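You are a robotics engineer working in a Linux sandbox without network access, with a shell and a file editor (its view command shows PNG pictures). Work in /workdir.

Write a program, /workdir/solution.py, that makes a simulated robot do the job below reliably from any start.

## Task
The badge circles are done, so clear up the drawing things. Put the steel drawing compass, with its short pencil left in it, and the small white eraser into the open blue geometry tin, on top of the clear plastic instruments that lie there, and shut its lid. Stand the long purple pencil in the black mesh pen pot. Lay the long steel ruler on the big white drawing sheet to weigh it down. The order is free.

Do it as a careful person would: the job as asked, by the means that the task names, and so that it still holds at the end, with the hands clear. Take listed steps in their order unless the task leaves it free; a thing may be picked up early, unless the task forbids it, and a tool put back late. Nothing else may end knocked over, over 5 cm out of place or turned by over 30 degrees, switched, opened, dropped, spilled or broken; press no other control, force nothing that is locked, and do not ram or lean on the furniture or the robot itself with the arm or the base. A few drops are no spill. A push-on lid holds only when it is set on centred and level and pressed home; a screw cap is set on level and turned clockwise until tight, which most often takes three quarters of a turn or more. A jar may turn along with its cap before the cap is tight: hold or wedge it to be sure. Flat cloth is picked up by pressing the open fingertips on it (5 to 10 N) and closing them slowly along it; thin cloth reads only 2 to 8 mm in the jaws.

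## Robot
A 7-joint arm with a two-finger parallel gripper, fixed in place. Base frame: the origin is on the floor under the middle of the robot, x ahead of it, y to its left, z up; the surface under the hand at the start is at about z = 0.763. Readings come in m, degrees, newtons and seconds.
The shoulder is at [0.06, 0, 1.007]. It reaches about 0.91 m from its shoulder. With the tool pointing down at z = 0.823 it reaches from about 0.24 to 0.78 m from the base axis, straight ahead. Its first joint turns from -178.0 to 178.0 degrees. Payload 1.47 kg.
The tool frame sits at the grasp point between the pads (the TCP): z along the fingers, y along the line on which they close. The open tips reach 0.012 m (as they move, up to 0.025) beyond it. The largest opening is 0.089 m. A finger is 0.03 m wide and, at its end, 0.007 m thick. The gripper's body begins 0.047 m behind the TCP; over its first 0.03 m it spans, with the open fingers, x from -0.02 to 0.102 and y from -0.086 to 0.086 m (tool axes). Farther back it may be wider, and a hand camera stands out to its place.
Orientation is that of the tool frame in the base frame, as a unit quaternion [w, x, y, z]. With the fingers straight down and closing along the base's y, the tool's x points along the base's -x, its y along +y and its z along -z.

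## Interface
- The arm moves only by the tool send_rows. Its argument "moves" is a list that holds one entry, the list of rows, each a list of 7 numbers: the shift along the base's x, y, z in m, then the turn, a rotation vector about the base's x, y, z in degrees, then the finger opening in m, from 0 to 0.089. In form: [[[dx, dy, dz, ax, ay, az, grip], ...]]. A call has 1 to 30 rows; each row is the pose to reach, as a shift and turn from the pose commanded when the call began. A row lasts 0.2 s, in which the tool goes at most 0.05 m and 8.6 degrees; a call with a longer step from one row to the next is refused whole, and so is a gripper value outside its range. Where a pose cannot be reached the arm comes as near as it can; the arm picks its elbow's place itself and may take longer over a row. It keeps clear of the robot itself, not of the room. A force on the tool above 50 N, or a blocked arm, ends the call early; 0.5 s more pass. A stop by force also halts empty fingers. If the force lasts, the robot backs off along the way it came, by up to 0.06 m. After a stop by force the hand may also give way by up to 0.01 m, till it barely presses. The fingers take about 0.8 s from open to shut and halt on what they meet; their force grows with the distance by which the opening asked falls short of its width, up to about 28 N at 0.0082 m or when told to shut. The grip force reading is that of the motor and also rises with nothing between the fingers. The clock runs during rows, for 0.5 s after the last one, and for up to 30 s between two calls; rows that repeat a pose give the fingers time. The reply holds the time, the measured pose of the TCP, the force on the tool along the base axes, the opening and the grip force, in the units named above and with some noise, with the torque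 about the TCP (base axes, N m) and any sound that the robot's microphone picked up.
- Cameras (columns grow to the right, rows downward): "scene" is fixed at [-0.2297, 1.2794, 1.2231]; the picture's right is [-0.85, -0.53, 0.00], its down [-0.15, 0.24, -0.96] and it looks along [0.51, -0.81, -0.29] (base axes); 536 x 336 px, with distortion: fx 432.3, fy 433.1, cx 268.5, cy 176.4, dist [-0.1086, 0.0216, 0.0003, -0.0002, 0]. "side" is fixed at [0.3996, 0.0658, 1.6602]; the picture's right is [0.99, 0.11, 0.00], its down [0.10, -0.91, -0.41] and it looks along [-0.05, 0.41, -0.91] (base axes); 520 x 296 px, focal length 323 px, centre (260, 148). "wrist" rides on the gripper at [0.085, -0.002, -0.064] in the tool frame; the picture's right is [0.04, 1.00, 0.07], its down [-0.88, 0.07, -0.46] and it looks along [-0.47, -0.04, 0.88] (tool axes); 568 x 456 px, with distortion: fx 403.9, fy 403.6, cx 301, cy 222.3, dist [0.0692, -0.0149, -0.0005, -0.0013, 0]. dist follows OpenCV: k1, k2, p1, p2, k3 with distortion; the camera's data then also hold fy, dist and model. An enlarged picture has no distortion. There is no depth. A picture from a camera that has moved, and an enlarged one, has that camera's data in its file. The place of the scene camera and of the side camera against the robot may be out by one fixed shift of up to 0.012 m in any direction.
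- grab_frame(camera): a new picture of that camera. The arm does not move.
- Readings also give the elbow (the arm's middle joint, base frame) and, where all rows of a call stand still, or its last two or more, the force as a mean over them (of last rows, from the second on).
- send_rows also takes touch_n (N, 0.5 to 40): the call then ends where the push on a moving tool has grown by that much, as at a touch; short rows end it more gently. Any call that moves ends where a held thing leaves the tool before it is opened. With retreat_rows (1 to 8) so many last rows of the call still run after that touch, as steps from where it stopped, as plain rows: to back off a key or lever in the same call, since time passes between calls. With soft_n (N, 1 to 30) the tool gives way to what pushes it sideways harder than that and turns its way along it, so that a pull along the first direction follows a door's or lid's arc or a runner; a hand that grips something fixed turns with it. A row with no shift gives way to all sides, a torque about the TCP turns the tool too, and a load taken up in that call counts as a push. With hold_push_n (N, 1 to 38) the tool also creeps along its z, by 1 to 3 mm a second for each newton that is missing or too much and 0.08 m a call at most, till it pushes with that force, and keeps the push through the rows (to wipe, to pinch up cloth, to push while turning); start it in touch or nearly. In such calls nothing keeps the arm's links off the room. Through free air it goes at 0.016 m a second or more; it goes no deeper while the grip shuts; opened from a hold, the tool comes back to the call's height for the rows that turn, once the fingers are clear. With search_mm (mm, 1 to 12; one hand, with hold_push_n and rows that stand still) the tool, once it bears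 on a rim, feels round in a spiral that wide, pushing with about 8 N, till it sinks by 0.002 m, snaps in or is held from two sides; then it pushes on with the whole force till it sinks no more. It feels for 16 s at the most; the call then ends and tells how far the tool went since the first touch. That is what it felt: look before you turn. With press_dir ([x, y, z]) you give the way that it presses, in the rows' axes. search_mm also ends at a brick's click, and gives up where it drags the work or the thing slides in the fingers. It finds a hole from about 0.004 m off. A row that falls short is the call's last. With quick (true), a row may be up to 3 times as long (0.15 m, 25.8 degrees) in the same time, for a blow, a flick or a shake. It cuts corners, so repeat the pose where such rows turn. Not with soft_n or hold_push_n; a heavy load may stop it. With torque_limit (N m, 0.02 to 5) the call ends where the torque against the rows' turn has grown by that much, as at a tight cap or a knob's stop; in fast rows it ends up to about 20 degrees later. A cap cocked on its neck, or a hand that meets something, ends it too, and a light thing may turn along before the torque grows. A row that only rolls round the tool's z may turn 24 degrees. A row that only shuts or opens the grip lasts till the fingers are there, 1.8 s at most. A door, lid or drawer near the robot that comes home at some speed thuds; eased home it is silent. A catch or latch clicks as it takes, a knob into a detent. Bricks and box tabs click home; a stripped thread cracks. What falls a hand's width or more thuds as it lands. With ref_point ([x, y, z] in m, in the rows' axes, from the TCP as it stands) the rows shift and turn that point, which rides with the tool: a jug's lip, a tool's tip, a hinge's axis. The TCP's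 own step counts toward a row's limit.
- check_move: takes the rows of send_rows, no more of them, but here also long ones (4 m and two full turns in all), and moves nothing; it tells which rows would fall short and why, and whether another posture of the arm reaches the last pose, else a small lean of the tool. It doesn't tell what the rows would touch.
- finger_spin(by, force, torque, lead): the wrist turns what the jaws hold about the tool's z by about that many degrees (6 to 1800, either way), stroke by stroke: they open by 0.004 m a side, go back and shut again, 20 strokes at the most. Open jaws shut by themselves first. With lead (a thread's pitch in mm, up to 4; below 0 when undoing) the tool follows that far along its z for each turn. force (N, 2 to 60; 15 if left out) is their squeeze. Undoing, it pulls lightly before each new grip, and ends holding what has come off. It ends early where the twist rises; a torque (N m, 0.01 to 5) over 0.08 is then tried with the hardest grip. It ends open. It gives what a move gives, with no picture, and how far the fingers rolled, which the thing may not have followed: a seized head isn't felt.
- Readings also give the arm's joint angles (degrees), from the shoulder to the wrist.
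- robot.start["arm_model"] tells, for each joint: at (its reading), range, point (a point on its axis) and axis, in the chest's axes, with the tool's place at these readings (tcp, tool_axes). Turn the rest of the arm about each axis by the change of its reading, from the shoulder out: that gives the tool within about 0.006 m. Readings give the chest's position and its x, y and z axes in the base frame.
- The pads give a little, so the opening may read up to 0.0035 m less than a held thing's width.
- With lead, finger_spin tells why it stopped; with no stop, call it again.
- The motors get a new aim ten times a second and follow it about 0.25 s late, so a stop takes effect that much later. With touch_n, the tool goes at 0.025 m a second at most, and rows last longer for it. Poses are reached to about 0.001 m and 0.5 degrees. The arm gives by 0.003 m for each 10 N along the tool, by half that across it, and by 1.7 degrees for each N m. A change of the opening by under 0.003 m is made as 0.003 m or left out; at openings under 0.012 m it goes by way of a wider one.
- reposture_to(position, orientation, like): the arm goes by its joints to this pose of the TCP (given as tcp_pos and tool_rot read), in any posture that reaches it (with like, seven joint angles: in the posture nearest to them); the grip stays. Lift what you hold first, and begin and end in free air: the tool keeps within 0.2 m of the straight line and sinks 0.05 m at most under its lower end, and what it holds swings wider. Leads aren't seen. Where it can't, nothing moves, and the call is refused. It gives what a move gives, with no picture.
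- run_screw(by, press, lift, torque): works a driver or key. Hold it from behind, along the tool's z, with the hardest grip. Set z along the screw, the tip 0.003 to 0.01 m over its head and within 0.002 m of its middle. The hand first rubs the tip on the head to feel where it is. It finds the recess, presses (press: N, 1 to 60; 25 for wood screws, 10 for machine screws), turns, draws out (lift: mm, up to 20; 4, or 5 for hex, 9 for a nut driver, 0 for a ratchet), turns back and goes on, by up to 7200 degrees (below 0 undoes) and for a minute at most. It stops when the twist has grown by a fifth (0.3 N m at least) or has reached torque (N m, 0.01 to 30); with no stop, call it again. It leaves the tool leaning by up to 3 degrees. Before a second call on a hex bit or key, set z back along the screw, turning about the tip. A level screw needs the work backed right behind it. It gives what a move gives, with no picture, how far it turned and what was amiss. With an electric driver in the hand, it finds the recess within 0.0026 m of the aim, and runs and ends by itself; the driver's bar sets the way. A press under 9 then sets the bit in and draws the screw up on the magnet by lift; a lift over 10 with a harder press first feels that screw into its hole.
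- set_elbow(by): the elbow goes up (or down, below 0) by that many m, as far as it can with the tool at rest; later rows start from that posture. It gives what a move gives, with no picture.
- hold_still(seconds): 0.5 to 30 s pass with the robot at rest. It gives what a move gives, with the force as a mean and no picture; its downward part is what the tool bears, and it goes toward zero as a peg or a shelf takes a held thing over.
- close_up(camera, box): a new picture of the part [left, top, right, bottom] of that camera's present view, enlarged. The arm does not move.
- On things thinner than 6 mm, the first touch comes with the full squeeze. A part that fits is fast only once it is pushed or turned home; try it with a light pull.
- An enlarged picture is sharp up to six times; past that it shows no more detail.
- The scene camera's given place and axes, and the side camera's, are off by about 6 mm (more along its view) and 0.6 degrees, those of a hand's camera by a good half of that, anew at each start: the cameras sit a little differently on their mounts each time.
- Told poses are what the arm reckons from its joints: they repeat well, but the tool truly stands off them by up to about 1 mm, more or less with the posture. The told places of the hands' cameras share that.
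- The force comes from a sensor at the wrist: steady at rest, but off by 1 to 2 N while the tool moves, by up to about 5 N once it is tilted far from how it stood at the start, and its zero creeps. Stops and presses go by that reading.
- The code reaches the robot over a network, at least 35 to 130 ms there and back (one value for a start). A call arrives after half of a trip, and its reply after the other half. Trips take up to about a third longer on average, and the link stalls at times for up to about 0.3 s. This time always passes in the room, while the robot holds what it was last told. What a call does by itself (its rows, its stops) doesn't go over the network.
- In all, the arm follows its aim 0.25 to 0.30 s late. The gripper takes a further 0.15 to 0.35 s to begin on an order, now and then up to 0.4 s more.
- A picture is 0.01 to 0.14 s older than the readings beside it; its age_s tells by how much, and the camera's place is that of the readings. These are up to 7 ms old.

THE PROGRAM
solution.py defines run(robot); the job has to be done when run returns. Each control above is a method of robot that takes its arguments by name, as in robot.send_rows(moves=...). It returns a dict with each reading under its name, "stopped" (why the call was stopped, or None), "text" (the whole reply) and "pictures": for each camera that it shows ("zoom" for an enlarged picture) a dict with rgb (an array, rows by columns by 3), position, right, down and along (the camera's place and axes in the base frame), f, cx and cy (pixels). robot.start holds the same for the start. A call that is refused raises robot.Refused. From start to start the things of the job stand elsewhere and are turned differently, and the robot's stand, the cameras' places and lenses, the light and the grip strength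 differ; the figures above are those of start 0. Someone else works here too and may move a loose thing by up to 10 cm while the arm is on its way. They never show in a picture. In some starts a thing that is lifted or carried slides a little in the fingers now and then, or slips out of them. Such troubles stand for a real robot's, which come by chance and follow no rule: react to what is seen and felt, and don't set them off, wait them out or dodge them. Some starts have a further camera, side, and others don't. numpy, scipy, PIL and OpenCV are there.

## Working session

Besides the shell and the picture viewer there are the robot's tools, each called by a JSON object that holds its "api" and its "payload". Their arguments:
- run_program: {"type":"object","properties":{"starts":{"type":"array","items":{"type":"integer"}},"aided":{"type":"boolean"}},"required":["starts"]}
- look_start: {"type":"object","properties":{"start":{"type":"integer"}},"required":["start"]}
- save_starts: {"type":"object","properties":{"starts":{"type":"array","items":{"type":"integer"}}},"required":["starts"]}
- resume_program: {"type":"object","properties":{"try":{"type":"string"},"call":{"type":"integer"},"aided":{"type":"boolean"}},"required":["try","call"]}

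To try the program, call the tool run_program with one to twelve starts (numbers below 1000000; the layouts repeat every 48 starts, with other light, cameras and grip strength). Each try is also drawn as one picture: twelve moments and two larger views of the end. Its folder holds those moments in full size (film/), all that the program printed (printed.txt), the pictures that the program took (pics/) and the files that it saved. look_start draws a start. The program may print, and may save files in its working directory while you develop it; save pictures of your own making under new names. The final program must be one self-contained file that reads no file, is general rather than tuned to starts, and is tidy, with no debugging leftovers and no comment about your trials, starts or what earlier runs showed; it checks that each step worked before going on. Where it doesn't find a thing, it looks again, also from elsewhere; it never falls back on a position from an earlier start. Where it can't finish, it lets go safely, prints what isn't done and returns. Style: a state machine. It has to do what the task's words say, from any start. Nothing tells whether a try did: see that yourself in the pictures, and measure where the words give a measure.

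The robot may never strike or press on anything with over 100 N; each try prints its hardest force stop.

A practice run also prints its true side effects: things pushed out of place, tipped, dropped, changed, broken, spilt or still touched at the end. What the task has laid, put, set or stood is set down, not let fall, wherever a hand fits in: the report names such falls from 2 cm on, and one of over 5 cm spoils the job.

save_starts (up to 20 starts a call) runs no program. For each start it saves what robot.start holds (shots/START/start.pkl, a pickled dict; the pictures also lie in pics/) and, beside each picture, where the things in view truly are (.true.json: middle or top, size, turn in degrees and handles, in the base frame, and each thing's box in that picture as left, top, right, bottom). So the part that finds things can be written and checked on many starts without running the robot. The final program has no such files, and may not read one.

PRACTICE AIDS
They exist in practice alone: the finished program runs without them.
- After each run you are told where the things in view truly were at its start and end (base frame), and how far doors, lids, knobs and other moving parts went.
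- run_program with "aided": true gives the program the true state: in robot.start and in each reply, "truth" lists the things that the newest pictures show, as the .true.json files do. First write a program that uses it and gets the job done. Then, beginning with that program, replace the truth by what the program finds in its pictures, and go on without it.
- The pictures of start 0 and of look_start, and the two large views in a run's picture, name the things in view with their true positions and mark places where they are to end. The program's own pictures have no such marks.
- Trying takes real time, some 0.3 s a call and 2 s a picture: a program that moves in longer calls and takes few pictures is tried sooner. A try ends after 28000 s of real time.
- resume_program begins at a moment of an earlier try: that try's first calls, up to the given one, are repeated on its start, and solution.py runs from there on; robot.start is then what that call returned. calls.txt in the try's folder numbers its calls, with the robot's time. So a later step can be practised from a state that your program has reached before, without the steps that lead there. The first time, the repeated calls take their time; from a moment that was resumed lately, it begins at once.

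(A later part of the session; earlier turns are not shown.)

```bash
cd /workdir && cat src/b_vision.py; cat dev/debug.py
```

```text
# -------------------------------------------------------------------- vision

def ramp(value, low, high):
    return np.clip((value - low) / (high - low), 0.0, 1.0).astype(np.float32)


def blur(image, sigma):
    return cv2.GaussianBlur(image, (0, 0), sigma)


class Optics:
    """What has been measured of the wrist camera and of the desk under it."""

    def __init__(self):
        self.shift = np.zeros(3)    # error of the camera's place, in its own axes
        self.twist = np.zeros(3)    # error of its axes, as a rotation vector
        self.white = np.ones(3, np.float32)
        self.desk_z = ROUGH_DESK_Z


class View:
    """A picture of the wrist camera, with its geometry and its colour cues."""

    def __init__(self, picture, optics, pose, opening):
        self.rgb, self.optics = picture["rgb"], optics
        self.told_place = np.array(picture["position"], float)
        self.told_axes = np.array([picture[k] for k in ("right", "down", "along")], float)
        self.focal = np.array([picture["f"], picture.get("fy", picture["f"])])
        self.centre = np.array([picture["cx"], picture["cy"]])
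        self.dist = np.array(picture.get("dist", np.zeros(5)), float)
        self.valid = np.ones(self.rgb.shape[:2], np.float32)
        self.valid[:4] = 0
        self._cues = self._cues_white = None
        gap, tip = opening / 2, tip_reach(opening)
        pad = lattice((-0.018, 0.018), (gap - 0.004, gap + 0.016), (tip - 0.04, tip + 0.004))
        link = lattice((-0.02, 0.02), (gap - 0.004, gap + 0.045), (tip - 0.06, tip - 0.028))
        for part, side in product((pad, link), (-1, 1)):
            self.valid[self.silhouette(pose.world(part * [1, side, 1]))] = 0

    def camera(self):
        axes = cv2.Rodrigues(self.optics.twist)[0] @ self.told_axes
        return self.told_place + self.optics.shift @ self.told_axes, axes

    def project(self, points):
        place, axes = self.camera()
        local = (points - place) @ axes.T
        xy = np.clip(local[..., :2] / np.maximum(local[..., 2:], 1e-3), -1.1, 1.1)
        x, y = xy[..., 0], xy[..., 1]
        k1, k2, p1, p2, k3 = self.dist
        r2 = x * x + y * y
        gain = 1 + r2 * (k1 + r2 * (k2 + r2 * k3))
        bent = np.stack([x * gain + 2 * p1 * x * y + p2 * (r2 + 2 * x * x),
                         y * gain + 2 * p2 * x * y + p1 * (r2 + 2 * y * y)], axis=-1)
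        return bent * self.focal + self.centre

    def on_desk(self, pixels):
        """The points of the desk's plane that these pixels show."""
        place, axes = self.camera()
        bent = ((pixels - self.centre) / self.focal).reshape(-1, 1, 2)
        xy = cv2.undistortPoints(bent, np.eye(3), self.dist).reshape(-1, 2)
        rays = np.column_stack([xy, np.ones(len(xy))]) @ axes
        return place + rays * (self.optics.desk_z - place[2]) / rays[:, 2:]

    def silhouette(self, points):
        mask = np.zeros(self.valid.shape, np.uint8)
        hull = cv2.convexHull(np.round(self.project(points) * 8).astype(np.int32))
        return cv2.fillConvexPoly(mask, hull, 1, shift=3) > 0

    def plan(self, image, grid):
        """The image redrawn on a grid of points."""
        return cv2.remap(image, self.project(grid).astype(np.float32), None, cv2.INTER_LINEAR)

    def cue(self, name):
        """Two channels: +1 where the cue holds, -1 where not, 0 where unseen; and what is seen."""
        if self._cues_white is not self.optics.white:
            self._cues_white = self.optics.white
            self._cues = {key: np.dstack([blur(2 * value - 1, 0.8) * self.valid, self.valid])
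                          for key, value in self._colour_cues().items()}
        return self._cues[name]

    def mark_changes(self, tin, earlier, tin_then):
        """Within the shiny tin, only what is new since an earlier view counts as a thing."""
        pixels = np.indices(self.valid.shape)[::-1].reshape(2, -1).T
        then = tin_then.world(tin.local(self.on_desk(pixels))).reshape(self.rgb.shape)
        new, old = (np.log(blur(rgb.astype(np.float32), 0.8) + 15)
                    for rgb in (self.rgb, earlier.plan(earlier.rgb, then)))
        within = self.silhouette(tin.world(lattice((-1, 1), (-1, 1), (0, 1))
                                           * [TIN_LENGTH / 2, TIN_WIDTH / 2, TIN_HEIGHT]))
        shading = cv2.medianBlur(np.clip(128 + 100 * (new - old), 0, 255).astype(np.uint8), 51)
        new -= (shading - 127.5) / 100
        lighter, darker = new - cv2.dilate(old, None), cv2.erode(old, None) - new
        change = np.maximum(ramp(lighter, 0.01, 0.09), ramp(darker, 0.18, 0.35)).max(axis=2)
        change = cv2.morphologyEx(change, cv2.MORPH_CLOSE, np.ones((3, 3), np.uint8))
        for name in ("thing", "bright"):
            self.cue(name)[within, 0] = ((2 * change - 1) * self.valid)[within]

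    def _colour_cues(self):
        pixels_per_m = self.focal[0] / max(self.told_place[2] - self.optics.desk_z, 0.15)
        rgb = blur(self.rgb.astype(np.float32), 0.7)
        burnt = ramp(rgb.min(axis=2, keepdims=True), 225, 250)
        red, green, blue = np.moveaxis(rgb / (self.optics.white * (1 - burnt) + burnt), 2, 0)
        light = (red + green + blue) / 3 + 6
        redness = (red - (green + blue) / 2) / light

        # Glare pales the wood, so redness counts against that of the wood nearby.
        span, wide = (np.ones((int(size * pixels_per_m) | 1,) * 2, np.uint8)
                      for size in (0.045, 0.11))
        usual = np.maximum(cv2.morphologyEx(blur(redness, 2), cv2.MORPH_CLOSE, span),
                           cv2.morphologyEx(blur(redness, 2), cv2.MORPH_CLOSE, wide) * 0.75)
        not_wood = ramp(redness / np.clip(usual, 0.22, 0.6), 0.8, 0.3)
        wood = (1 - not_wood) * self.valid + 1e-4
        wood_red = blur(red * wood, 25) / blur(wood, 25)

        # On broad grey ground, such as paper or tin, a thing shows by its shade.
        broad = cv2.morphologyEx(cv2.medianBlur(not_wood, 5), cv2.MORPH_OPEN, span)
        ground = cv2.medianBlur(self.rgb, int(0.08 * pixels_per_m) | 1)
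        odd = ramp(np.abs(np.log((rgb + 6) / (ground + 6.0))).max(axis=2), 0.05, 0.15)
        purple = np.minimum(ramp((blue - green) / light, 0.14, 0.28),
                            ramp((red - green) / light, -0.04, 0.02))

        # Steel is paler than the wood, the tin and most of what shows beyond the desk's edge.
        paler = cv2.morphologyEx(np.log(np.minimum(1.3 * red, blue) + 25), cv2.MORPH_TOPHAT, span)
        paler = ramp(paler, 0.15, np.maximum(0.7 * cv2.dilate(paler, span), 0.3))

        # The white print on the tin's lid counts as part of its blue paint.
        paint = ramp(np.minimum(blue - red, 2.5 * (green - red)) / light, 0.2, 0.45)
        return {"not_wood": not_wood,
                "steel": paler * ramp(redness, 0.4, 0.2),
                "thing": not_wood * np.maximum.reduce([ramp(broad, 0.7, 0.4), odd, purple]),
                "red": ramp(redness, 0.1, 0.7),
                "bright": ramp(green / wood_red, 0.6, 0.9),
                "black": not_wood * ramp(red / wood_red, 1.15, 0.85) * ramp(redness, -0.3, -0.15),
                "blue": cv2.morphologyEx(paint, cv2.MORPH_CLOSE, np.ones((13, 13), np.uint8)),
                "purple": purple}


def desk_grid(middle, half, step):
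    offsets = np.arange(-half, half + step / 2, step)
    x, y = np.meshgrid(offsets, offsets)
    return middle + np.stack([x, y, np.zeros_like(x)], axis=-1)


def mosaic(views, cue, grid):
    """A cue on a grid of points, averaged over the views, and which of the points are seen."""
    total, count = np.moveaxis(sum(view.plan(view.cue(cue), grid) for view in views), 2, 0)
    return total / np.maximum(count, 1), np.minimum(count, 1)


def match_grain(first, second):
    """Pairs of pixels at which two views show the same spot of the desk's grain."""
    step, half, reach = 0.001, 24, 46
    middle = at_height((first.told_place + second.told_place) / 2, first.optics.desk_z)
    grid = desk_grid(middle, 0.32, step)
    plans, usable = [], np.zeros(grid.shape[:2], bool)
    usable[reach:-reach, reach:-reach] = True
    for view in (first, second):
        grey = view.plan(np.log(view.rgb.astype(np.float32).mean(axis=2) + 10), grid)
        plans.append(np.clip(blur(grey, 1.2) - blur(grey, 4), -0.06, 0.06))
        nearby = cv2.blur(view.plan(view.cue("not_wood"), grid), (2 * half + 11,) * 2)
        usable &= (nearby[..., 0] < -0.8) & (nearby[..., 1] > 0.999)
    here, there = [], []
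    for row, col in np.argwhere(usable[::half, ::half]) * half:
        patch = plans[0][row - half:row + half + 1, col - half:col + half + 1]
        window = plans[1][row - reach:row + reach + 1, col - reach:col + reach + 1]
        likeness = cv2.matchTemplate(window, patch, cv2.TM_CCOEFF_NORMED)
        peak = np.maximum(likeness - 0.8 * likeness.max(), 0)
        if likeness.max() > 0.5 and np.count_nonzero(peak) < 25:
            dy, dx = (np.indices(peak.shape) * peak).sum(axis=(1, 2)) / peak.sum() - reach + half
            here.append(grid[row, col])
            there.append(grid[row, col] + [dx * step, dy * step, 0])
    return (first.project(np.reshape(here, (-1, 3))),
            second.project(np.reshape(there, (-1, 3))))


def calibrate(optics, views, height_doubt):
    """Corrects the camera's mount and the desk's height so that the views agree."""
    pairs = [(i, j, *match_grain(views[i], views[j]))
             for i, j in combinations(range(len(views)), 2)]
    pairs = [pair for pair in pairs if len(pair[2])]
    if not pairs:
        return
    rough_z, noise = optics.desk_z, 0.0005
    doubt = np.array([0.003, 0.003, 0.005, 0.006, 0.006, 0.006, height_doubt]
                     + [0.0003] * 2 * len(views))

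    def gaps(x):
        error = x * doubt
        optics.shift, optics.twist, optics.desk_z = error[:3], error[3:6], rough_z + error[6]
        arm = error[7:].reshape(-1, 2)
        return np.concatenate([(views[i].on_desk(here) - views[j].on_desk(there))[:, :2]
                               + arm[i] - arm[j] for i, j, here, there in pairs]) / noise

    x, nudges = np.zeros(len(doubt)), np.eye(len(doubt))
    for tolerance in (16, 8, 4, 2, 1, 1):
        gap = gaps(x)
        slopes = np.array([(gaps(x + 0.1 * nudge) - gap).ravel() / 0.1 for nudge in nudges])
        weighted = slopes / np.repeat(1 + (gap ** 2).sum(axis=1) / tolerance ** 2, 2)
        x -= np.linalg.solve(weighted @ slopes.T + nudges, weighted @ gap.ravel() + x)
    gaps(x)


Layer = namedtuple("Layer", "cue points weights")
Shape = namedtuple("Shape", "layers period")    # period: the turn after which it looks the same


def slab(length, width):
    """Signed distance from a rectangle."""
    return lambda x, y: np.maximum(np.abs(x) - length / 2, np.abs(y) - width / 2)


def rods(*parts):
    """Signed distance from round-ended rods, each (x0, y0, x1, y1, radius) in mm."""
    def gap(x, y):
        gaps = []
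        for x0, y0, x1, y1, radius in np.array(parts) / 1000:
            dx, dy = x1 - x0, y1 - y0
            t = np.clip(((x - x0) * dx + (y - y0) * dy) / (dx * dx + dy * dy + 1e-12), 0, 1)
            gaps.append(np.hypot(x - x0 - t * dx, y - y0 - t * dy) - radius)
        return np.min(gaps, axis=0)
    return gap


def outline(cue, gap, height, band=0.004, inside=1.0, outside=-1.0, where=None):
    """Points on both sides of an outline, weighted by what the cue should be there."""
    grid = desk_grid(UP * height, 0.18, 0.0007).reshape(-1, 3)
    if where:
        grid = grid[where(grid[:, 0], grid[:, 1])]
    gaps = gap(grid[:, 0], grid[:, 1])
    points, weights = [], []
    for weight, chosen in ((inside, (gaps < 0) & (gaps > -band)),
                           (outside, (gaps > 0.0007) & (gaps < band + 0.0007))):
        if weight:
            some = np.random.default_rng(0).permutation(grid[chosen])[:900]
            points.append(some)
            weights.append(np.full(len(some), weight / len(some)))
    return Layer(cue, np.concatenate(points), np.concatenate(weights))


def compass_shape(side):
    """The compass from its pivot, points towards +x and its short pencil on that side of y."""
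    gap = rods((-21, 0, -8, 0, 2.5), (-1, 0, 1, 0, 8), (0, 0, 80, -16.5, 1.9),
               (0, 0, 70, 14.3, 2.1), (22, 24.3, 76, 20.4, 3.8), (69, 29, 75, 29, 3))
    return Shape([outline("thing", lambda x, y: gap(x, side * y), 0.006)], 360)


def ruler_shape(cue):
    gap = slab(RULER_LENGTH, RULER_WIDTH)
    ends = outline(cue, gap, 0.001, 0.006, 0.25, -0.25, lambda x, y: np.abs(y) < 0.006)
    return Shape([outline(cue, gap, 0.001), ends], 180)


def pot_rim(x, y):
    return np.abs(np.hypot(x, y) - POT_RADIUS + 0.0015) - 0.0018


def pot_floor(x, y):
    return np.hypot(x, y) - POT_RADIUS + 0.001


COMPASSES = [compass_shape(-1), compass_shape(1)]
ERASER = Shape([outline("thing", slab(0.040, 0.020), 0.009, band=0.006),
                outline("thing", slab(0.040, 0.020), 0.009, 0.006, 0.5, -0.5,
                        lambda x, y: np.abs(y) < 0.004),
                outline("bright", slab(0.040, 0.020), 0.009, 0.006, 0.6, -0.6)], 180)
PENCIL = Shape([outline("purple", slab(PENCIL_LENGTH - 0.016, 0.0075), 0.004)], 180)
RULER, RULER_ON_PAPER = ruler_shape("steel"), ruler_shape("thing")
RULER_PIECE = Shape([outline("thing", slab(RULER_LENGTH, RULER_WIDTH), 0.001,
                             where=lambda x, y: np.abs(x) < 0.06)], 180)
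SHEET = Shape([outline("not_wood", slab(SHEET_LENGTH, SHEET_WIDTH), 0.0, 0.008),
               outline("bright", slab(SHEET_LENGTH, SHEET_WIDTH), 0.0, 0.1, 0.5, 0)], 180)
POT = Shape([outline("not_wood", pot_rim, POT_HEIGHT, 0.003,
                     where=lambda x, y: np.hypot(x, y) > POT_RADIUS - 0.003),
             outline("not_wood", pot_floor, 0.006, 0.006, 0.6, -0.6),
             outline("black", pot_floor, 0.006, 0.04, 0.7, 0)], 0)
# The tin's hinge runs along its +y side.
TIN = Shape([outline("not_wood", slab(TIN_LENGTH, TIN_WIDTH), TIN_HEIGHT,
                     where=lambda x, y: y < 0.03),
             outline("blue", slab(TIN_LENGTH, TIN_WIDTH), TIN_HEIGHT, 0.03, -0.3, 0,
                     lambda x, y: y < 0.02),
             outline("blue", lambda x, y: slab(TIN_LENGTH, 0.006)(x, y - 0.049), 0.05,
                     inside=0.3, outside=0)], 360)
SHUT_TIN = Shape([outline("blue", slab(TIN_LENGTH + 0.003, TIN_WIDTH + 0.003),
                          TIN_HEIGHT + 0.002)], 180)


def fit(views, guess):
    """The best place for a shape close to a guess."""
    layers = guess.shape.layers
    whole = sum(np.abs(layer.weights).sum() for layer in layers)

    def moved(x):
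        place = Place(guess.at + flat(x) * 0.003, guess.yaw + 2 * x[2], guess.shape, seen=0.0)
        for layer in layers:
            cue, seen = mosaic(views, layer.cue, place.world(layer.points[None]))
            place.score += cue[0] @ layer.weights / whole
            place.seen += seen[0] @ np.abs(layer.weights) / whole
        return place

    options = {"initial_simplex": np.vstack([np.zeros(3), np.eye(3)]), "xatol": 0.04, "fatol": 1e-3}
    return moved(minimize(lambda x: -moved(x).score, np.zeros(3), method="Nelder-Mead",
                          options=options).x)


def search(views, shape, middle, radius, where):
    """The best place for a shape within a radius of a point, at any turn."""
    size = max(np.hypot(*layer.points[:, :2].T).max() for layer in shape.layers)
    step = 0.002 if size < 0.1 else 0.003
    half = int(size / step) + 2
    grid = desk_grid(middle, radius + size, step)
    plans = [mosaic(views, cue, grid + UP * points[0, 2])[0] for cue, points, _ in shape.layers]
    allowed = (distance(grid, middle) <= radius) & where(grid)
    guesses = []
    for yaw in np.arange(0, max(shape.period, 1), min(10, np.degrees(2.2 * step / size))):
        score = np.zeros(allowed.shape, np.float32)
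        for layer, plan in zip(shape.layers, plans):
            cells = np.round(Place(np.zeros(3), yaw).world(layer.points) / step).astype(int) + half
            kernel = np.zeros((2 * half + 1,) * 2, np.float32)
            np.add.at(kernel, (cells[:, 1], cells[:, 0]), layer.weights)
            score += cv2.filter2D(plan, -1, kernel, borderType=cv2.BORDER_CONSTANT)
        _, top, _, (col, row) = cv2.minMaxLoc(score, allowed.astype(np.uint8))
        guesses.append(Place(grid[row, col], yaw, shape, top))
    guesses.sort(key=lambda place: -place.score)
    return best_of(fit(views, guess) for guess in guesses[:3])


def best_of(places):
    return max(places, key=lambda place: place.score)


def lid_point(tin, angle, out, proud=0.0, along=0.0):
    """A point of the lid at an opening angle: out from the hinge and proud of its outside."""
    return tin.world([along, TIN_WIDTH / 2 + 0.001 - out * cos(angle) + proud * sin(angle),
                      TIN_HEIGHT + out * sin(angle) + proud * cos(angle)])


def lid_angle(view, tin):
    """The opening angle at which the lid best covers what is blue."""
    def cover(angle):
        corners = lattice((0, TIN_WIDTH + 0.003), (-0.007, 0.002),
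                          (-TIN_LENGTH / 2, TIN_LENGTH / 2))
        return blue[view.silhouette(np.array([lid_point(tin, angle, *c) for c in corners]))].sum()

    blue = view.cue("blue")[..., 0]
    return max(range(0, 121), key=cover)


def rim_hides_pencil(view, pot):
    """Whether the pot's rim, seen from the side, passes in front of the pencil."""
    offsets, heights = np.arange(-0.02, 0.02, 0.0005), POT_HEIGHT + np.arange(-0.009, 0.004, 0.001)
    wall = Place(pot.at, bearing(view.told_place - pot.at))
    rim = wall.world(lattice([POT_RADIUS], offsets, heights)).reshape(len(offsets), -1, 3)
    return view.plan(view.cue("purple"), rim)[..., 0].max(axis=0).min() < -0.5


def paper_colour(views, sheet):
    """The camera's colour cast, as the least burnt part of the white sheet shows it."""
    grid = desk_grid(sheet.at, 0.075, 0.002)
    paper = np.concatenate([view.plan(view.rgb, grid)[view.plan(view.valid, grid) > 0.99]
                            for view in views])
    colour = np.percentile(paper, 25, axis=0) + 1 if len(paper) else np.ones(3)
    return (colour / colour.mean()).astype(np.float32)


def desk_edge(views, desk_z):
    """The desk's near edge: the line at which the wood begins."""
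    step = 0.001
    depths, offsets = np.arange(0.1, 0.55, step), np.arange(-0.4, 0.4, 0.008)
    cells = lattice(depths, offsets, [0]).reshape(len(depths), -1, 3)

    def sharpest_step(yaw):
        cue, seen = mosaic(views, "red", Place(UP * desk_z, yaw).world(cells))
        red = (cue + seen).sum(axis=1) / (2 * np.maximum(seen.sum(axis=1), 10))
        # No wood may show in a broad band on the robot's side of the edge.
        band = np.lib.stride_tricks.sliding_window_view(red, 70)
        rise = band[:, 64:].mean(axis=1) - band[:, :63].max(axis=1)
        halfway = (band[rise.argmax(), 64:].mean() + band[rise.argmax(), :55].mean()) / 2
        depth = depths[rise.argmax() + np.argmax(band[rise.argmax()] > halfway)]
        return Place(UP * desk_z + heading(yaw) * depth, yaw, score=rise.max())

    ahead = bearing(sum(view.told_place for view in views))
    rough = best_of(map(sharpest_step, ahead + np.arange(-45, 46, 1.5)))
    return best_of(map(sharpest_step, rough.yaw + np.arange(-1.2, 1.3, 0.2)))


class Room:
    """A map of the desk that tells how far a point is from anything but bare wood."""

    STEP = 0.003

    def __init__(self, views, edge, ruler=None):
        """A ruler, if given, is left out of the map, as is the air before the edge."""
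        self.grid = desk_grid(edge.at, 0.75, self.STEP)
        taken = np.all([mosaic([view], "not_wood", self.grid)[0] >= 0 for view in views], axis=0)
        taken &= edge.local(self.grid)[..., 0] > 0.005
        if ruler:
            x, y, _ = np.moveaxis(ruler.local(self.grid), 2, 0)
            taken &= slab(RULER_LENGTH, RULER_WIDTH)(x, y) > 0.005
        self.gaps = distance_transform_edt(~taken) * self.STEP

    def around(self, points):
        cells = (points - self.grid[0, 0])[..., 1::-1] / self.STEP
        return map_coordinates(self.gaps, np.moveaxis(cells, -1, 0), order=1)




# ===== development harness (not part of the solution) =====
import pickle as _pk, time as _tm, functools as _ft
np.set_printoptions(precision=4, suppress=True, linewidth=200)
_LOG=open('log.txt','w'); _D=[]; _TR={}; _ST={'state':'', 'n':0, 't':0}
def _log(*a): print(f"[{_ST['n']} {_ST['t']:.0f}s]",*a,file=_LOG,flush=True)
class _Robot:
    def __init__(s,r): s._r=r; s.start=r.start; s.Refused=r.Refused; s._note(r.start)
    def _note(s,o):
        for t in o.get('truth',[]) or []:
            k=t['name']+('_top' if 'top' in t else ''); old=_TR.get(k); _TR[k]=t
            if old and 'centre' in t and k in('drawing compass','eraser','long pencil','steel ruler','pen pot','geometry tin','drawing sheet'):
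                d=np.subtract(t['centre'],old['centre']); job=_ST.get('job')
                if np.linalg.norm(d)>0.006 and not (job and job.chore in k and (job.held or _ST['state'] in('slide_ruler',))): _log('MOVED',k,d,'now',t['centre'],'tcp',o.get('tcp_pos'),'last seen at call',old['_n'])
            t['_n']=_ST['n']
    def __getattr__(s,k):
        f=getattr(s._r,k)
        def g(**kw):
            _ST['n']+=1
            job=_ST.get('job'); key=job and job.held and 'drop '+job.chore; drop=k=='send_rows' and key in _F and _ST['state'] in('lay_in_tin','lay_ruler','stand_pencil')
            if drop:
                _F.remove(key); rows=kw['moves'][0]; rows=rows[:max(1,int(len(rows)*_RNG.uniform(*{'pencil':(0,0.15),'ruler':(0.4,0.8)}.get(job.chore,(0,1)))))]
                f(moves=[rows]); f(moves=[[[0]*6+[0.05]]]); kw=dict(moves=[[[0]*7]]); _ST['n']+=2; _log('PRINT FAULT',key)
            o=f(**kw)
            if drop: o['stopped']='stopped: the held thing left the tool'
            s._note(o); _ST['t']=o.get('t',_ST['t'])
            if k=='check_move' and 'would fall short' in o: _log('   unreachable',o['text'][:150])
            if 'tcp_pos' in o: _log('   .',k,len(kw.get('moves',[[]])[0]),kw.get('touch_n',''),o['tcp_pos'],'w',o['grip_width'],'f',o['force'],o['wrist_torque'] if _inhand(o) else '',_inhand(o),'q',[round(q) for q in o['joint angles']],(o.get('stopped') or '')[:70],[l for l in o['text'].split('\n') if 'heard' in l] or '')
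            return o
        return g
def _inhand(o):
    job=_ST.get('job')
    if not (job and job.held): return ''
    R=Rotation.from_quat(np.roll(o['tool_rot'],-1)).as_matrix()
    t=_TR.get({'compass':'drawing compass','eraser':'eraser','pencil':'long pencil','ruler':'steel ruler'}[job.chore])
    return 'in hand '+str(np.round((np.array(t['centre'])-o['tcp_pos'])@R*1000))+('' if t['_n']==_ST['n'] else 'OLD')
def _truth(k):
    T=_TR
    try:
        if k=='compass': return np.array(T['compass head']['centre']),T['drawing compass']['yaw']+71.5
        if k=='sheet': c=np.array(T['drawing sheet']['own_corners']); return c.mean(0),bearing(c[1]-c[0])
        t=T[{'tin':'geometry tin inside_top','eraser':'eraser','pencil':'long pencil','ruler':'steel ruler','pot':'pen pot_top'}[k]]
        return np.array(t.get('centre',t.get('top'))),t['yaw']
    except KeyError: return np.zeros(3),0
def _err(k,p):
    c,y=_truth(k); per=(p.shape.period if p.shape else 0) or 1e-9
    return f"{k} at {p.at[:2]} yaw {p.yaw:.0f} err {distance(p.at,c)*1000:.1f}mm {(p.yaw-y+per/2)%per-per/2:.0f}d score {p.score:.2f} seen {p.seen:.2f}"
def _wrap(cls,name,after=None,before=None):
    f=getattr(cls,name)
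    @_ft.wraps(f)
    def g(self,*a,**k):
        if before: before(self,*a)
        r=f(self,*a,**k)
        if after: after(self,r,*a)
        return r
    setattr(cls,name,g)
def _snap(arm,P):
    _D.append(dict(tag=_ST['state'],sub=_ST.get('sub'),n=_ST['n'],P=dict(P,rgb=cv2.imencode('.png',P['rgb'])[1]),p=arm.pose.tcp,R=arm.pose.axes,w=arm.opening,truth=dict(_TR),known={k:(p.at,p.yaw) for k,p in _ST['job'].desk.places.items()}))
_wrap(Arm,'picture',_snap)
_wrap(Desk,'seek',lambda s,r,k,*a:_log(' seek',_ST['state'],_err(k,r)))
_wrap(Desk,'spot_in_overview',lambda s,r,k,*a:_log(' overview',_err(k,r)))
_wrap(Desk,'locate',None,lambda s,k,*a:_ST.update(sub='locate '+k))
_wrap(Desk,'note',lambda s,r,k,*a:k=='tin' and _log(' lid',s.lid,_TR.get('geometry tin lid',{}).get('now')))
_wrap(Desk,'survey',lambda s,r:_log(' survey z',round(s.z,4),_TR.get('drawing sheet',{}).get('top_z'),s.optics.shift*1000,np.degrees(s.optics.twist),s.optics.white,'edge',s.edge.at@s.edge.along,s.edge.yaw))
_loc=Desk.locate
def _locate(s,k):
    p=_loc(s,k); key='move '+k; st=_ST['state']; job=_ST['job']
    if key in _F and k in('compass','eraser','pencil') or (key in _F and k=='ruler' and _RNG.random()<0.5) or ('move lid' in _F and st=='shut_lid'):
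        _F.remove('move lid' if k=='tin' else key); p=_shift(s,k)
    return p
def _shift(s,k):
    p=s.places[k]; d=heading(_RNG.uniform(0,360))*_RNG.uniform(0.02,0.09); _log('PRINT FAULT move',k,d)
    s.places[k]=Place(p.at+d,p.yaw+_RNG.uniform(-15,15),p.shape,p.score); return s.places[k]
Desk.locate=_locate
def _held(j,r,*a):
    k={'ruler':'sheet','pencil':'pot'}.get(j.chore,'tin')
    if 'move '+k in _F and (j.chore!='compass' or _RNG.random()<0.5): _F.remove('move '+k); _shift(j.desk,k)
_wrap(Job,'hold',_held)
_chk=Job.check_hold
def _check(j):
    if 'aside '+j.chore in _F: _F.remove('aside '+j.chore); raise Setback('FAULT aside')
    _chk(j)
Job.check_hold=_check
_conf=Desk.confirm
def _confirm(s,k,*a):
    _ST['sub']='confirm '+k
    try: return _conf(s,k,*a)
    finally: _ST['sub']=None; _log(' confirm',_err(k,fit([s.view],s.places[k])),'known off',round(distance(s.places[k].at,_truth(k)[0])*1000))
Desk.confirm=_confirm
for _n in [n for n in vars(Job) if n not in('__init__','run') and callable(getattr(Job,n)) and getattr(Job,n).__code__.co_argcount==1 and n not in ('forget_load','check_hold','hold')]:
    _wrap(Job,_n,None,lambda s,_n=_n:(_ST.update(state=_n,sub=None),_log('STATE',_n,s.chore)))
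_F=[]
_size=Job.size_up_ruler
def _push(j):
    if 'push ruler' not in _F or ('push late' in _F and not _ST.get('slid')): _ST['slid']=1; return _size(j)
    _F.remove('push ruler'); desk,arm=j.desk,j.arm; r=desk.locate('ruler'); desk.sweep(0.45,(92,60,28,-4)); desk.look_at(r.at,0.42)
    room=Room(desk.overview,desk.edge,r); spine=r.world(lattice(np.linspace(-.155,.155,41),[0],[0])); opts=[]
    for i in range(400):
        d=heading(_RNG.uniform(0,360))*_RNG.uniform(0.05,0.10)
        gaps=[room.around(spine+d*s).min()-0.013 for s in np.linspace(0.3,1,12)]
        if min(gaps)<0.001 or desk.edge.local(r.at+d)[0]<0.03: continue
        for off,yaw in product((0,0.09,-0.09,0.13,-0.13),outward_first(r.yaw+np.arange(0,360,45),r.at)[:6]):
            p=pose_with((0,0,tip_reach(0)),r.world([off,0,0]),tool(yaw)); P=[p.shifted(d*s) for s in (0,.5,1)]
            if desk.is_clear(P,0) and min(desk.edge.local(q.tcp)[0] for q in P)>0.02: opts.append((gaps[-1]+0.2*distance(r.at+d,desk.places['pot'].at),i,P,d)); break
        if len(opts)>=8: break
    for _,_,P,d in sorted(opts):
        if arm.reaches(*P):
            _log('PRINT FAULT push',d); arm.set_grip(0); desk.travel(P[0].raised(HOVER)); j.touch_down(P[0],0.007,3); arm.rise(-0.005); arm.move(arm.pose.shifted(d),step=0.0075); arm.rise(0.04); break
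    return j.choose
Job.size_up_ruler=_push
def run(robot):
    global _RNG
    _RNG=np.random.default_rng(int(abs(np.sum(robot.start['pictures'].get('wrist',{}).get('position',1)))*1e5))
    for group in FAULTS: _F.append(str(_RNG.choice(group.split('|'))))
    t0=_tm.time(); job=_ST['job']=Job(_Robot(robot))
    import builtins
    globals()['print']=lambda *a,**k:(builtins.print(*a,**k) if k else (builtins.print(f"[{_ST['n']} {_ST['state']}]",*[str(x)[:130] for x in a]),_log('PRINT',*a)))
    job.done|=set(SKIP)
    try: job.run()
    finally:
        _pk.dump(dict(views=_D,optics=vars(job.desk.optics)),open('data.pkl','wb')); _log('END',job.done,dict(job.rounds),'real',round(_tm.time()-t0),'cpu',round(_tm.process_time()))
```

```bash
cd /workdir && for s in 159; do ls runs/035_start$s runs/035_start$s/film; grep -v '   \. ' runs/035_start$s/log.txt | tail -90 | cut -c1-200; done
```

```text
runs/035_start159:
calls.txt
data.pkl
film
film.png
log.txt
pics
printed.txt
solution.py

runs/035_start159/film:
00_0s.png
01_60s.png
02_130s.png
03_210s.png
04_331s.png
05_513s.png
06_782s.png
07_965s.png
08_1199s.png
09_1482s.png
10_1933s.png
11_2322s.png
[1299 1973s]  seek pick_pencil pencil at [0.4546 0.5365] yaw 50 err 311.3mm -76d score 0.15 seen 0.64
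[1302 1976s]  seek pick_pencil pencil at [0.3401 0.5951] yaw 67 err 285.5mm -59d score 0.11 seen 0.58
[1302 1976s]  overview pencil at [0.6562 0.5289] yaw 151 err 481.2mm 25d score 0.27 seen 0.28
[1305 1980s]  seek pick_pencil pencil at [0.5194 0.535 ] yaw 132 err 362.9mm 6d score 0.09 seen 0.69
[1308 1983s]  seek pick_pencil pencil at [0.6378 0.4216] yaw 29 err 431.8mm 83d score 0.14 seen 0.64
[1311 1987s]  seek pick_pencil pencil at [0.554  0.5141] yaw 51 err 382.4mm -75d score 0.11 seen 0.60
[1311 1987s] PRINT pencil: the pencil is not to be seen
[1311 1987s] STATE recover pencil
[1312 1988s] STATE choose pencil
[1312 1988s] STATE look_in_pot pencil
[1315 1994s]  seek look_in_pot pot at [0.0863 0.5493] yaw 1 err 0.4mm 0d score 0.62 seen 1.00
[1315 1994s] STATE pick_pencil pencil
[1315 1994s]  overview pencil at [0.4379 0.6449] yaw 153 err 379.1mm 27d score 0.28 seen 0.28
[1318 2000s]  seek pick_pencil pencil at [0.3035 0.6053] yaw 149 err 280.9mm 23d score 0.09 seen 0.69
[1321 2003s]  seek pick_pencil pencil at [0.4542 0.5366] yaw 50 err 311.0mm -76d score 0.15 seen 0.63
[1324 2006s]  seek pick_pencil pencil at [0.3428 0.5985] yaw 67 err 289.7mm -59d score 0.11 seen 0.60
[1337 2025s]  overview pencil at [0.5811 0.8078] yaw 84 err 595.4mm -42d score 0.20 seen 0.23
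[1340 2034s]  seek pick_pencil pencil at [0.4337 0.7637] yaw 147 err 478.1mm 21d score 0.10 seen 0.69
[1343 2037s]  seek pick_pencil pencil at [0.5858 0.6766] yaw 36 err 502.2mm 90d score 0.15 seen 0.62
[1346 2042s]  seek pick_pencil pencil at [0.4672 0.7483] yaw 76 err 481.3mm -50d score 0.11 seen 0.58
[1346 2042s]  overview pencil at [0.8715 0.523 ] yaw 60 err 682.7mm -66d score 0.18 seen 0.19
[1349 2047s]  seek pick_pencil pencil at [0.789  0.5147] yaw 49 err 601.2mm -77d score 0.02 seen 1.00
[1352 2050s]  seek pick_pencil pencil at [0.8203 0.4011] yaw 12 err 609.5mm 66d score 0.15 seen 0.62
[1355 2053s]  seek pick_pencil pencil at [0.7418 0.5137] yaw 51 err 555.9mm -75d score 0.11 seen 0.57
[1370 2076s]  overview pencil at [0.4402 0.6453] yaw 153 err 380.8mm 27d score 0.28 seen 0.28
[1373 2083s]  seek pick_pencil pencil at [0.3023 0.6096] yaw 150 err 284.7mm 24d score 0.09 seen 0.69
[1376 2086s]  seek pick_pencil pencil at [0.4563 0.5369] yaw 50 err 312.8mm -76d score 0.15 seen 0.63
[1379 2089s]  seek pick_pencil pencil at [0.3423 0.5966] yaw 67 err 287.8mm -59d score 0.12 seen 0.58
[1379 2089s]  overview pencil at [0.6534 0.5316] yaw 151 err 479.8mm 25d score 0.27 seen 0.28
[1382 2094s]  seek pick_pencil pencil at [0.516  0.5333] yaw 132 err 359.1mm 6d score 0.09 seen 0.69
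[1385 2096s]  seek pick_pencil pencil at [0.6361 0.4248] yaw 30 err 430.7mm 84d score 0.14 seen 0.65
[1388 2100s]  seek pick_pencil pencil at [0.5496 0.5162] yaw 52 err 379.5mm -74d score 0.11 seen 0.60
[1388 2100s] PRINT pencil: the pencil is not to be seen
[1388 2100s] STATE recover pencil
[1389 2101s] STATE choose pencil
[1389 2101s] STATE look_in_pot pencil
[1392 2107s]  seek look_in_pot pot at [0.0867 0.5493] yaw 0 err 0.7mm -0d score 0.62 seen 1.00
[1392 2107s] STATE pick_pencil pencil
[1392 2107s]  overview pencil at [0.4402 0.6453] yaw 153 err 380.8mm 27d score 0.28 seen 0.28
[1395 2113s]  seek pick_pencil pencil at [0.307  0.6061] yaw 150 err 282.8mm 24d score 0.09 seen 0.69
[1398 2116s]  seek pick_pencil pencil at [0.4569 0.5354] yaw 50 err 312.4mm -76d score 0.15 seen 0.63
[1401 2119s]  seek pick_pencil pencil at [0.3412 0.5958] yaw 67 err 286.6mm -59d score 0.12 seen 0.58
[1414 2138s]  overview pencil at [0.5832 0.8066] yaw 84 err 595.8mm -42d score 0.19 seen 0.25
[1417 2147s]  seek pick_pencil pencil at [0.4344 0.7617] yaw 147 err 476.7mm 21d score 0.10 seen 0.68
[1420 2150s]  seek pick_pencil pencil at [0.5862 0.6741] yaw 36 err 500.9mm 90d score 0.14 seen 0.62
[1423 2153s]  seek pick_pencil pencil at [0.4706 0.7522] yaw 75 err 486.4mm -51d score 0.11 seen 0.59
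[1423 2153s]  overview pencil at [0.8668 0.5144] yaw 60 err 676.0mm -66d score 0.18 seen 0.26
[1426 2158s]  seek pick_pencil pencil at [0.7114 0.5394] yaw 122 err 536.3mm -4d score 0.10 seen 0.68
[1429 2161s]  seek pick_pencil pencil at [0.8161 0.3946] yaw 11 err 604.7mm 65d score 0.14 seen 0.62
[1432 2164s]  seek pick_pencil pencil at [0.7418 0.5081] yaw 51 err 554.2mm -75d score 0.11 seen 0.59
[1446 2185s]  overview pencil at [0.438  0.6415] yaw 153 err 376.4mm 27d score 0.28 seen 0.28
[1449 2192s]  seek pick_pencil pencil at [0.3034 0.6051] yaw 150 err 280.7mm 24d score 0.09 seen 0.69
[1452 2195s]  seek pick_pencil pencil at [0.4529 0.5302] yaw 50 err 306.0mm -76d score 0.15 seen 0.63
[1455 2199s]  seek pick_pencil pencil at [0.3417 0.5927] yaw 67 err 284.1mm -59d score 0.11 seen 0.59
[1455 2199s]  overview pencil at [0.6633 0.5222] yaw 151 err 485.3mm 25d score 0.27 seen 0.28
[1458 2203s]  seek pick_pencil pencil at [0.5254 0.5298] yaw 132 err 365.2mm 6d score 0.09 seen 0.69
[1461 2206s]  seek pick_pencil pencil at [0.6443 0.4168] yaw 29 err 437.3mm 83d score 0.14 seen 0.64
[1464 2209s]  seek pick_pencil pencil at [0.5592 0.509 ] yaw 51 err 384.8mm -75d score 0.11 seen 0.60
[1464 2209s] PRINT pencil: the pencil is not to be seen
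[1464 2209s] STATE recover pencil
[1465 2210s] STATE choose pencil
[1465 2210s] STATE look_in_pot pencil
[1468 2217s]  seek look_in_pot pot at [0.0866 0.5492] yaw 1 err 0.6mm -0d score 0.62 seen 1.00
[1468 2217s] STATE pick_pencil pencil
[1468 2217s]  overview pencil at [0.438  0.6415] yaw 153 err 376.4mm 27d score 0.28 seen 0.28
[1471 2222s]  seek pick_pencil pencil at [0.3034 0.604 ] yaw 150 err 279.6mm 24d score 0.09 seen 0.69
[1474 2225s]  seek pick_pencil pencil at [0.4539 0.5324] yaw 50 err 308.2mm -76d score 0.15 seen 0.64
[1477 2229s]  seek pick_pencil pencil at [0.341  0.5904] yaw 67 err 281.7mm -59d score 0.11 seen 0.59
[1490 2248s]  overview pencil at [0.5783 0.8083] yaw 84 err 594.1mm -42d score 0.19 seen 0.25
[1493 2257s]  seek pick_pencil pencil at [0.4309 0.7629] yaw 147 err 476.1mm 21d score 0.10 seen 0.68
[1496 2259s]  seek pick_pencil pencil at [0.584  0.6775] yaw 37 err 501.5mm -89d score 0.15 seen 0.62
[1499 2262s]  seek pick_pencil pencil at [0.4659 0.7508] yaw 75 err 482.8mm -51d score 0.11 seen 0.59
[1499 2262s]  overview pencil at [0.8682 0.5124] yaw 59 err 676.8mm -67d score 0.19 seen 0.26
[1502 2268s]  seek pick_pencil pencil at [0.7912 0.5131] yaw 51 err 602.9mm -75d score 0.02 seen 1.00
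[1505 2271s]  seek pick_pencil pencil at [0.8195 0.3937] yaw 11 err 608.0mm 65d score 0.15 seen 0.62
[1508 2274s]  seek pick_pencil pencil at [0.7425 0.5056] yaw 50 err 554.1mm -76d score 0.11 seen 0.59
[1523 2296s]  overview pencil at [0.4388 0.6445] yaw 153 err 379.3mm 27d score 0.28 seen 0.28
[1526 2303s]  seek pick_pencil pencil at [0.3042 0.6079] yaw 150 err 283.6mm 24d score 0.09 seen 0.69
[1529 2306s]  seek pick_pencil pencil at [0.4562 0.5344] yaw 50 err 311.1mm -76d score 0.15 seen 0.63
[1532 2309s]  seek pick_pencil pencil at [0.3426 0.5955] yaw 67 err 286.9mm -59d score 0.11 seen 0.59
[1532 2309s]  overview pencil at [0.6487 0.5343] yaw 151 err 476.6mm 25d score 0.27 seen 0.28
[1535 2314s]  seek pick_pencil pencil at [0.5095 0.5368] yaw 133 err 355.6mm 7d score 0.09 seen 0.69
[1538 2317s]  seek pick_pencil pencil at [0.6337 0.4287] yaw 31 err 429.2mm 85d score 0.14 seen 0.64
[1541 2320s]  seek pick_pencil pencil at [0.5433 0.5188] yaw 52 err 375.2mm -74d score 0.11 seen 0.60
[1541 2320s] PRINT pencil: the pencil is not to be seen
[1541 2320s] STATE recover pencil
[1542 2321s] STATE choose pencil
[1542 2321s] STATE withdraw pencil
[1543 2322s] PRINT Not done: the long pencil is not in the pen pot.
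[1543 2322s] END {'survey', 'ruler', 'lid', 'compass', 'eraser'} {'survey': 1, 'compass': 2, 'eraser': 2, 'lid': 2, 'ruler': 6, 'pencil': 16} real 2003 cpu 187
```

```bash
cd /workdir && for s in 159 162 167; do echo "=== $s"; grep -v '   \. ' runs/035_start$s/log.txt | awk '/FAULT/{f=1} f' | grep -v 'STATE choose' | head -42 | cut -c1-190; done
```

```text
=== 159
[166 294s] PRINT FAULT drop ruler
[166 299s] PRINT ruler: the arm was stopped: the held thing left the tool
[166 299s] STATE recover ruler
[168 301s] STATE look_at_sheet ruler
[171 307s]  seek look_at_sheet sheet at [0.4363 0.6577] yaw 132 err 0.4mm -0d score 0.90 seen 1.00
[180 320s] STATE size_up_ruler ruler
[184 325s]  seek size_up_ruler ruler at [0.3734 0.5402] yaw 99 err 1.3mm 0d score 0.71 seen 1.00
[184 325s] STATE slide_ruler ruler
[209 360s]  confirm ruler at [0.3733 0.5365] yaw 99 err 2.5mm -0d score 0.22 seen 0.31 known off 1
[214 370s] STATE look_at_sheet ruler
[217 376s]  seek look_at_sheet sheet at [0.4365 0.6575] yaw 132 err 0.5mm -0d score 0.91 seen 1.00
[223 384s] STATE size_up_ruler ruler
[226 387s]  seek size_up_ruler ruler at [0.3819 0.4936] yaw 97 err 46.7mm -1d score 0.68 seen 1.00
[226 387s] STATE slide_ruler ruler
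[251 423s]  confirm ruler at [0.382  0.4932] yaw 97 err 47.1mm -1d score 0.32 seen 0.34 known off 47
[257 442s] MOVED long pencil [-0.049 -0.024 -0.001] now [0.295, 0.422, 0.76] tcp [0.4935, 0.4467, 0.7807] last seen at call 212
[257 442s] MOVED drawing sheet [-0.035 -0.1    0.   ] now [0.401, 0.558, 0.757] tcp [0.4935, 0.4467, 0.7807] last seen at call 212
[258 448s] MOVED long pencil [-0.081 -0.083  0.   ] now [0.214, 0.339, 0.76] tcp [0.3753, 0.3592, 0.7811] last seen at call 257
[258 448s] MOVED drawing sheet [-0.047 -0.068  0.   ] now [0.354, 0.49, 0.757] tcp [0.3753, 0.3592, 0.7811] last seen at call 257
[260 462s] STATE look_at_sheet ruler
[264 469s]  seek look_at_sheet sheet at [0.3935 0.5388] yaw 96 err 63.2mm 90d score 0.23 seen 0.79
[267 473s]  seek look_at_sheet sheet at [0.3544 0.4889] yaw 6 err 0.8mm 0d score 0.49 seen 0.52
[270 477s]  seek look_at_sheet sheet at [0.3545 0.4892] yaw 6 err 0.6mm -0d score 0.93 seen 1.00
[276 485s] STATE size_up_ruler ruler
[279 488s]  seek size_up_ruler ruler at [0.2536 0.3257] yaw 3 err 125.9mm 0d score 0.72 seen 0.89
[280 488s] STATE pick_ruler ruler
[283 494s]  confirm ruler at [0.2531 0.3249] yaw 3 err 126.6mm -0d score 0.28 seen 0.46 known off 126
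[289 509s] STATE lay_ruler ruler
[293 514s]  confirm sheet at [0.3545 0.4886] yaw 6 err 1.1mm 0d score 0.16 seen 0.16 known off 1
[309 532s] STATE look_at_sheet ruler
[313 540s]  seek look_at_sheet sheet at [0.3516 0.4838] yaw 8 err 6.2mm 2d score 0.90 seen 1.00
[313 540s] STATE tick_off ruler
[313 540s] STATE look_in_pot pencil
[316 545s]  seek look_in_pot pot at [0.0864 0.5491] yaw 1 err 0.4mm 0d score 0.62 seen 1.00
[316 545s] STATE pick_pencil pencil
[316 545s]  overview pencil at [0.3068 0.4459] yaw 79 err 141.5mm -47d score 0.82 seen 1.00
[319 550s]  seek pick_pencil pencil at [0.1721 0.4048] yaw 151 err 78.0mm 25d score 0.09 seen 0.69
[322 553s]  seek pick_pencil pencil at [0.3313 0.3379] yaw 54 err 117.3mm -72d score 0.15 seen 0.63
[325 556s]  seek pick_pencil pencil at [0.2094 0.399 ] yaw 67 err 60.2mm -59d score 0.11 seen 0.59
[338 575s]  overview pencil at [0.5824 0.8083] yaw 84 err 596.6mm -42d score 0.19 seen 0.23
[341 583s]  seek pick_pencil pencil at [0.4287 0.7657] yaw 146 err 477.7mm 20d score 0.10 seen 0.68
[344 586s]  seek pick_pencil pencil at [0.5857 0.6779] yaw 36 err 503.0mm 90d score 0.15 seen 0.62
=== 162
[174 298s] PRINT FAULT drop ruler
[174 305s] PRINT ruler: the arm was stopped: the held thing left the tool
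[174 305s] STATE recover ruler
[176 307s] STATE look_at_sheet ruler
[179 312s]  seek look_at_sheet sheet at [0.4843 0.6418] yaw 128 err 2.5mm -0d score 0.92 seen 1.00
[185 320s] STATE size_up_ruler ruler
[188 324s]  seek size_up_ruler ruler at [0.5388 0.3351] yaw 162 err 16.3mm 1d score 0.63 seen 1.00
[188 324s] STATE slide_ruler ruler
[212 358s]  confirm ruler at [0.5483 0.3467] yaw 165 err 26.4mm 4d score 0.08 seen 0.43 known off 16
[212 358s] PRINT ruler: the ruler is no longer where it was
[212 358s] STATE recover ruler
[213 359s] STATE look_at_sheet ruler
[217 367s]  seek look_at_sheet sheet at [0.4842 0.6419] yaw 128 err 2.7mm -0d score 0.92 seen 1.00
[223 374s] STATE size_up_ruler ruler
[226 378s]  seek size_up_ruler ruler at [0.5368 0.3359] yaw 162 err 14.1mm 1d score 0.63 seen 1.00
[226 378s] STATE slide_ruler ruler
[250 412s]  confirm ruler at [0.5415 0.3364] yaw 158 err 18.6mm -3d score 0.04 seen 0.47 known off 14
[251 414s] PRINT ruler: the arm was stopped in row 5: the force on the tool changed by as much as was asked; the commanded pose now lies on the row's line, as far along as the tool got
[251 414s] STATE recover ruler
[252 415s] STATE look_at_sheet ruler
[256 422s]  seek look_at_sheet sheet at [0.4841 0.6422] yaw 128 err 2.9mm -0d score 0.92 seen 1.00
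[262 430s] STATE size_up_ruler ruler
[265 434s]  seek size_up_ruler ruler at [0.5243 0.3406] yaw 161 err 1.6mm 0d score 0.62 seen 1.00
[265 434s] STATE slide_ruler ruler
[289 469s]  confirm ruler at [0.5185 0.3448] yaw 165 err 8.0mm 4d score 0.03 seen 0.28 known off 2
[289 469s] PRINT ruler: the ruler is no longer where it was
[289 469s] STATE recover ruler
[290 470s] STATE look_at_sheet ruler
[294 477s]  seek look_at_sheet sheet at [0.4845 0.6418] yaw 128 err 2.4mm -0d score 0.92 seen 1.00
[300 485s] STATE size_up_ruler ruler
[303 489s]  seek size_up_ruler ruler at [0.5392 0.3353] yaw 161 err 15.6mm 0d score 0.63 seen 1.00
[303 489s] STATE slide_ruler ruler
[327 523s]  confirm ruler at [0.5484 0.3468] yaw 165 err 25.6mm 4d score 0.08 seen 0.43 known off 16
[327 523s] PRINT ruler: the ruler is no longer where it was
[327 523s] STATE recover ruler
[328 524s] STATE look_at_sheet ruler
[332 532s]  seek look_at_sheet sheet at [0.4843 0.6417] yaw 128 err 2.5mm -0d score 0.92 seen 1.00
[338 540s] STATE size_up_ruler ruler
[341 544s]  seek size_up_ruler ruler at [0.5375 0.3359] yaw 161 err 13.9mm 0d score 0.63 seen 1.00
[341 544s] STATE slide_ruler ruler
[365 579s]  confirm ruler at [0.5356 0.3575] yaw 160 err 21.8mm -1d score 0.04 seen 0.67 known off 14
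[366 581s] PRINT ruler: the arm was stopped in row 5: the force on the tool changed by as much as was asked; the commanded pose now lies on the row's line, as far along as the tool got
=== 167
[173 317s] PRINT FAULT drop ruler
[173 317s] MOVED long pencil [ 0.009 -0.006  0.   ] now [0.438, 0.314, 0.764] tcp [0.4334, 0.34, 0.8911] last seen at call 170
[173 324s] PRINT ruler: the arm was stopped: the held thing left the tool
[173 324s] STATE recover ruler
[175 325s] STATE look_at_sheet ruler
[178 331s]  seek look_at_sheet sheet at [0.5277 0.5963] yaw 128 err 0.9mm -0d score 0.90 seen 1.00
[181 335s] STATE tick_off ruler
[181 335s] STATE look_in_pot pencil
[184 339s]  seek look_in_pot pot at [0.3511 0.479 ] yaw 1 err 0.1mm -0d score 0.73 seen 1.00
[184 339s] STATE pick_pencil pencil
[184 339s]  overview pencil at [0.4308 0.3268] yaw 69 err 14.7mm -1d score 0.71 seen 1.00
[187 344s]  seek pick_pencil pencil at [0.4405 0.3208] yaw 70 err 7.3mm 0d score 0.19 seen 1.00
[190 347s]  seek pick_pencil pencil at [0.4404 0.3206] yaw 70 err 7.0mm 0d score 0.20 seen 1.00
[193 350s]  seek pick_pencil pencil at [0.4407 0.3211] yaw 70 err 7.6mm 0d score 0.18 seen 1.00
[207 372s]  overview pencil at [0.8322 0.4859] yaw 179 err 430.1mm -71d score 0.12 seen 0.63
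[210 379s]  seek pick_pencil pencil at [0.7994 0.3427] yaw 122 err 362.5mm 52d score 0.10 seen 0.67
[213 382s]  seek pick_pencil pencil at [0.7803 0.382 ] yaw 16 err 349.0mm -54d score 0.15 seen 0.62
[216 386s]  seek pick_pencil pencil at [0.7133 0.4898] yaw 50 err 326.6mm -20d score 0.12 seen 0.59
[216 386s]  overview pencil at [0.9458 0.0177] yaw 93 err 587.9mm 23d score 0.28 seen 0.28
[219 392s]  seek pick_pencil pencil at [0.8432 0.1182] yaw 90 err 450.1mm 20d score 0.09 seen 0.69
[222 395s]  seek pick_pencil pencil at [ 0.8317 -0.0375] yaw 166 err 527.8mm -84d score 0.12 seen 0.60
[225 398s]  seek pick_pencil pencil at [0.8486 0.0801] yaw 18 err 472.6mm -52d score 0.11 seen 0.59
[239 419s]  overview pencil at [0.8269 0.0513] yaw 112 err 469.4mm 42d score 0.27 seen 0.28
[243 430s]  seek pick_pencil pencil at [ 0.7387 -0.0605] yaw 94 err 480.3mm 24d score 0.10 seen 0.67
[246 433s]  seek pick_pencil pencil at [ 0.7356 -0.0134] yaw -4 err 442.4mm -74d score 0.15 seen 0.61
[249 437s]  seek pick_pencil pencil at [0.7335 0.1116] yaw 12 err 358.2mm -58d score 0.12 seen 0.58
[249 437s]  overview pencil at [0.602  0.5571] yaw 116 err 293.2mm 46d score 0.27 seen 0.29
[252 445s]  seek pick_pencil pencil at [0.6103 0.415 ] yaw 135 err 199.7mm 65d score 0.10 seen 0.67
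[255 448s]  seek pick_pencil pencil at [0.5823 0.4536] yaw 37 err 200.8mm -33d score 0.15 seen 0.62
[258 451s]  seek pick_pencil pencil at [0.449  0.5781] yaw 4 err 264.3mm -66d score 0.16 seen 0.54
[258 451s] PRINT pencil: the pencil is not to be seen
[258 451s] STATE recover pencil
[259 453s] STATE look_in_pot pencil
[263 459s]  seek look_in_pot pot at [0.3511 0.4792] yaw 1 err 0.2mm -0d score 0.73 seen 1.00
[263 459s] STATE pick_pencil pencil
[263 459s]  overview pencil at [0.8269 0.0513] yaw 112 err 469.4mm 42d score 0.27 seen 0.28
[266 467s]  seek pick_pencil pencil at [ 0.739  -0.0595] yaw 93 err 479.7mm 23d score 0.10 seen 0.67
[269 471s]  seek pick_pencil pencil at [ 0.7356 -0.0147] yaw -4 err 443.4mm -74d score 0.15 seen 0.61
[272 474s]  seek pick_pencil pencil at [0.7297 0.1092] yaw 12 err 356.4mm -58d score 0.11 seen 0.57
[287 500s]  overview pencil at [0.4852 0.812 ] yaw 166 err 500.2mm -84d score 0.26 seen 0.29
[290 510s]  seek pick_pencil pencil at [0.3423 0.7685] yaw 152 err 464.4mm 82d score 0.10 seen 0.68
[293 512s]  seek pick_pencil pencil at [0.4927 0.696 ] yaw 46 err 385.9mm -24d score 0.15 seen 0.62
```

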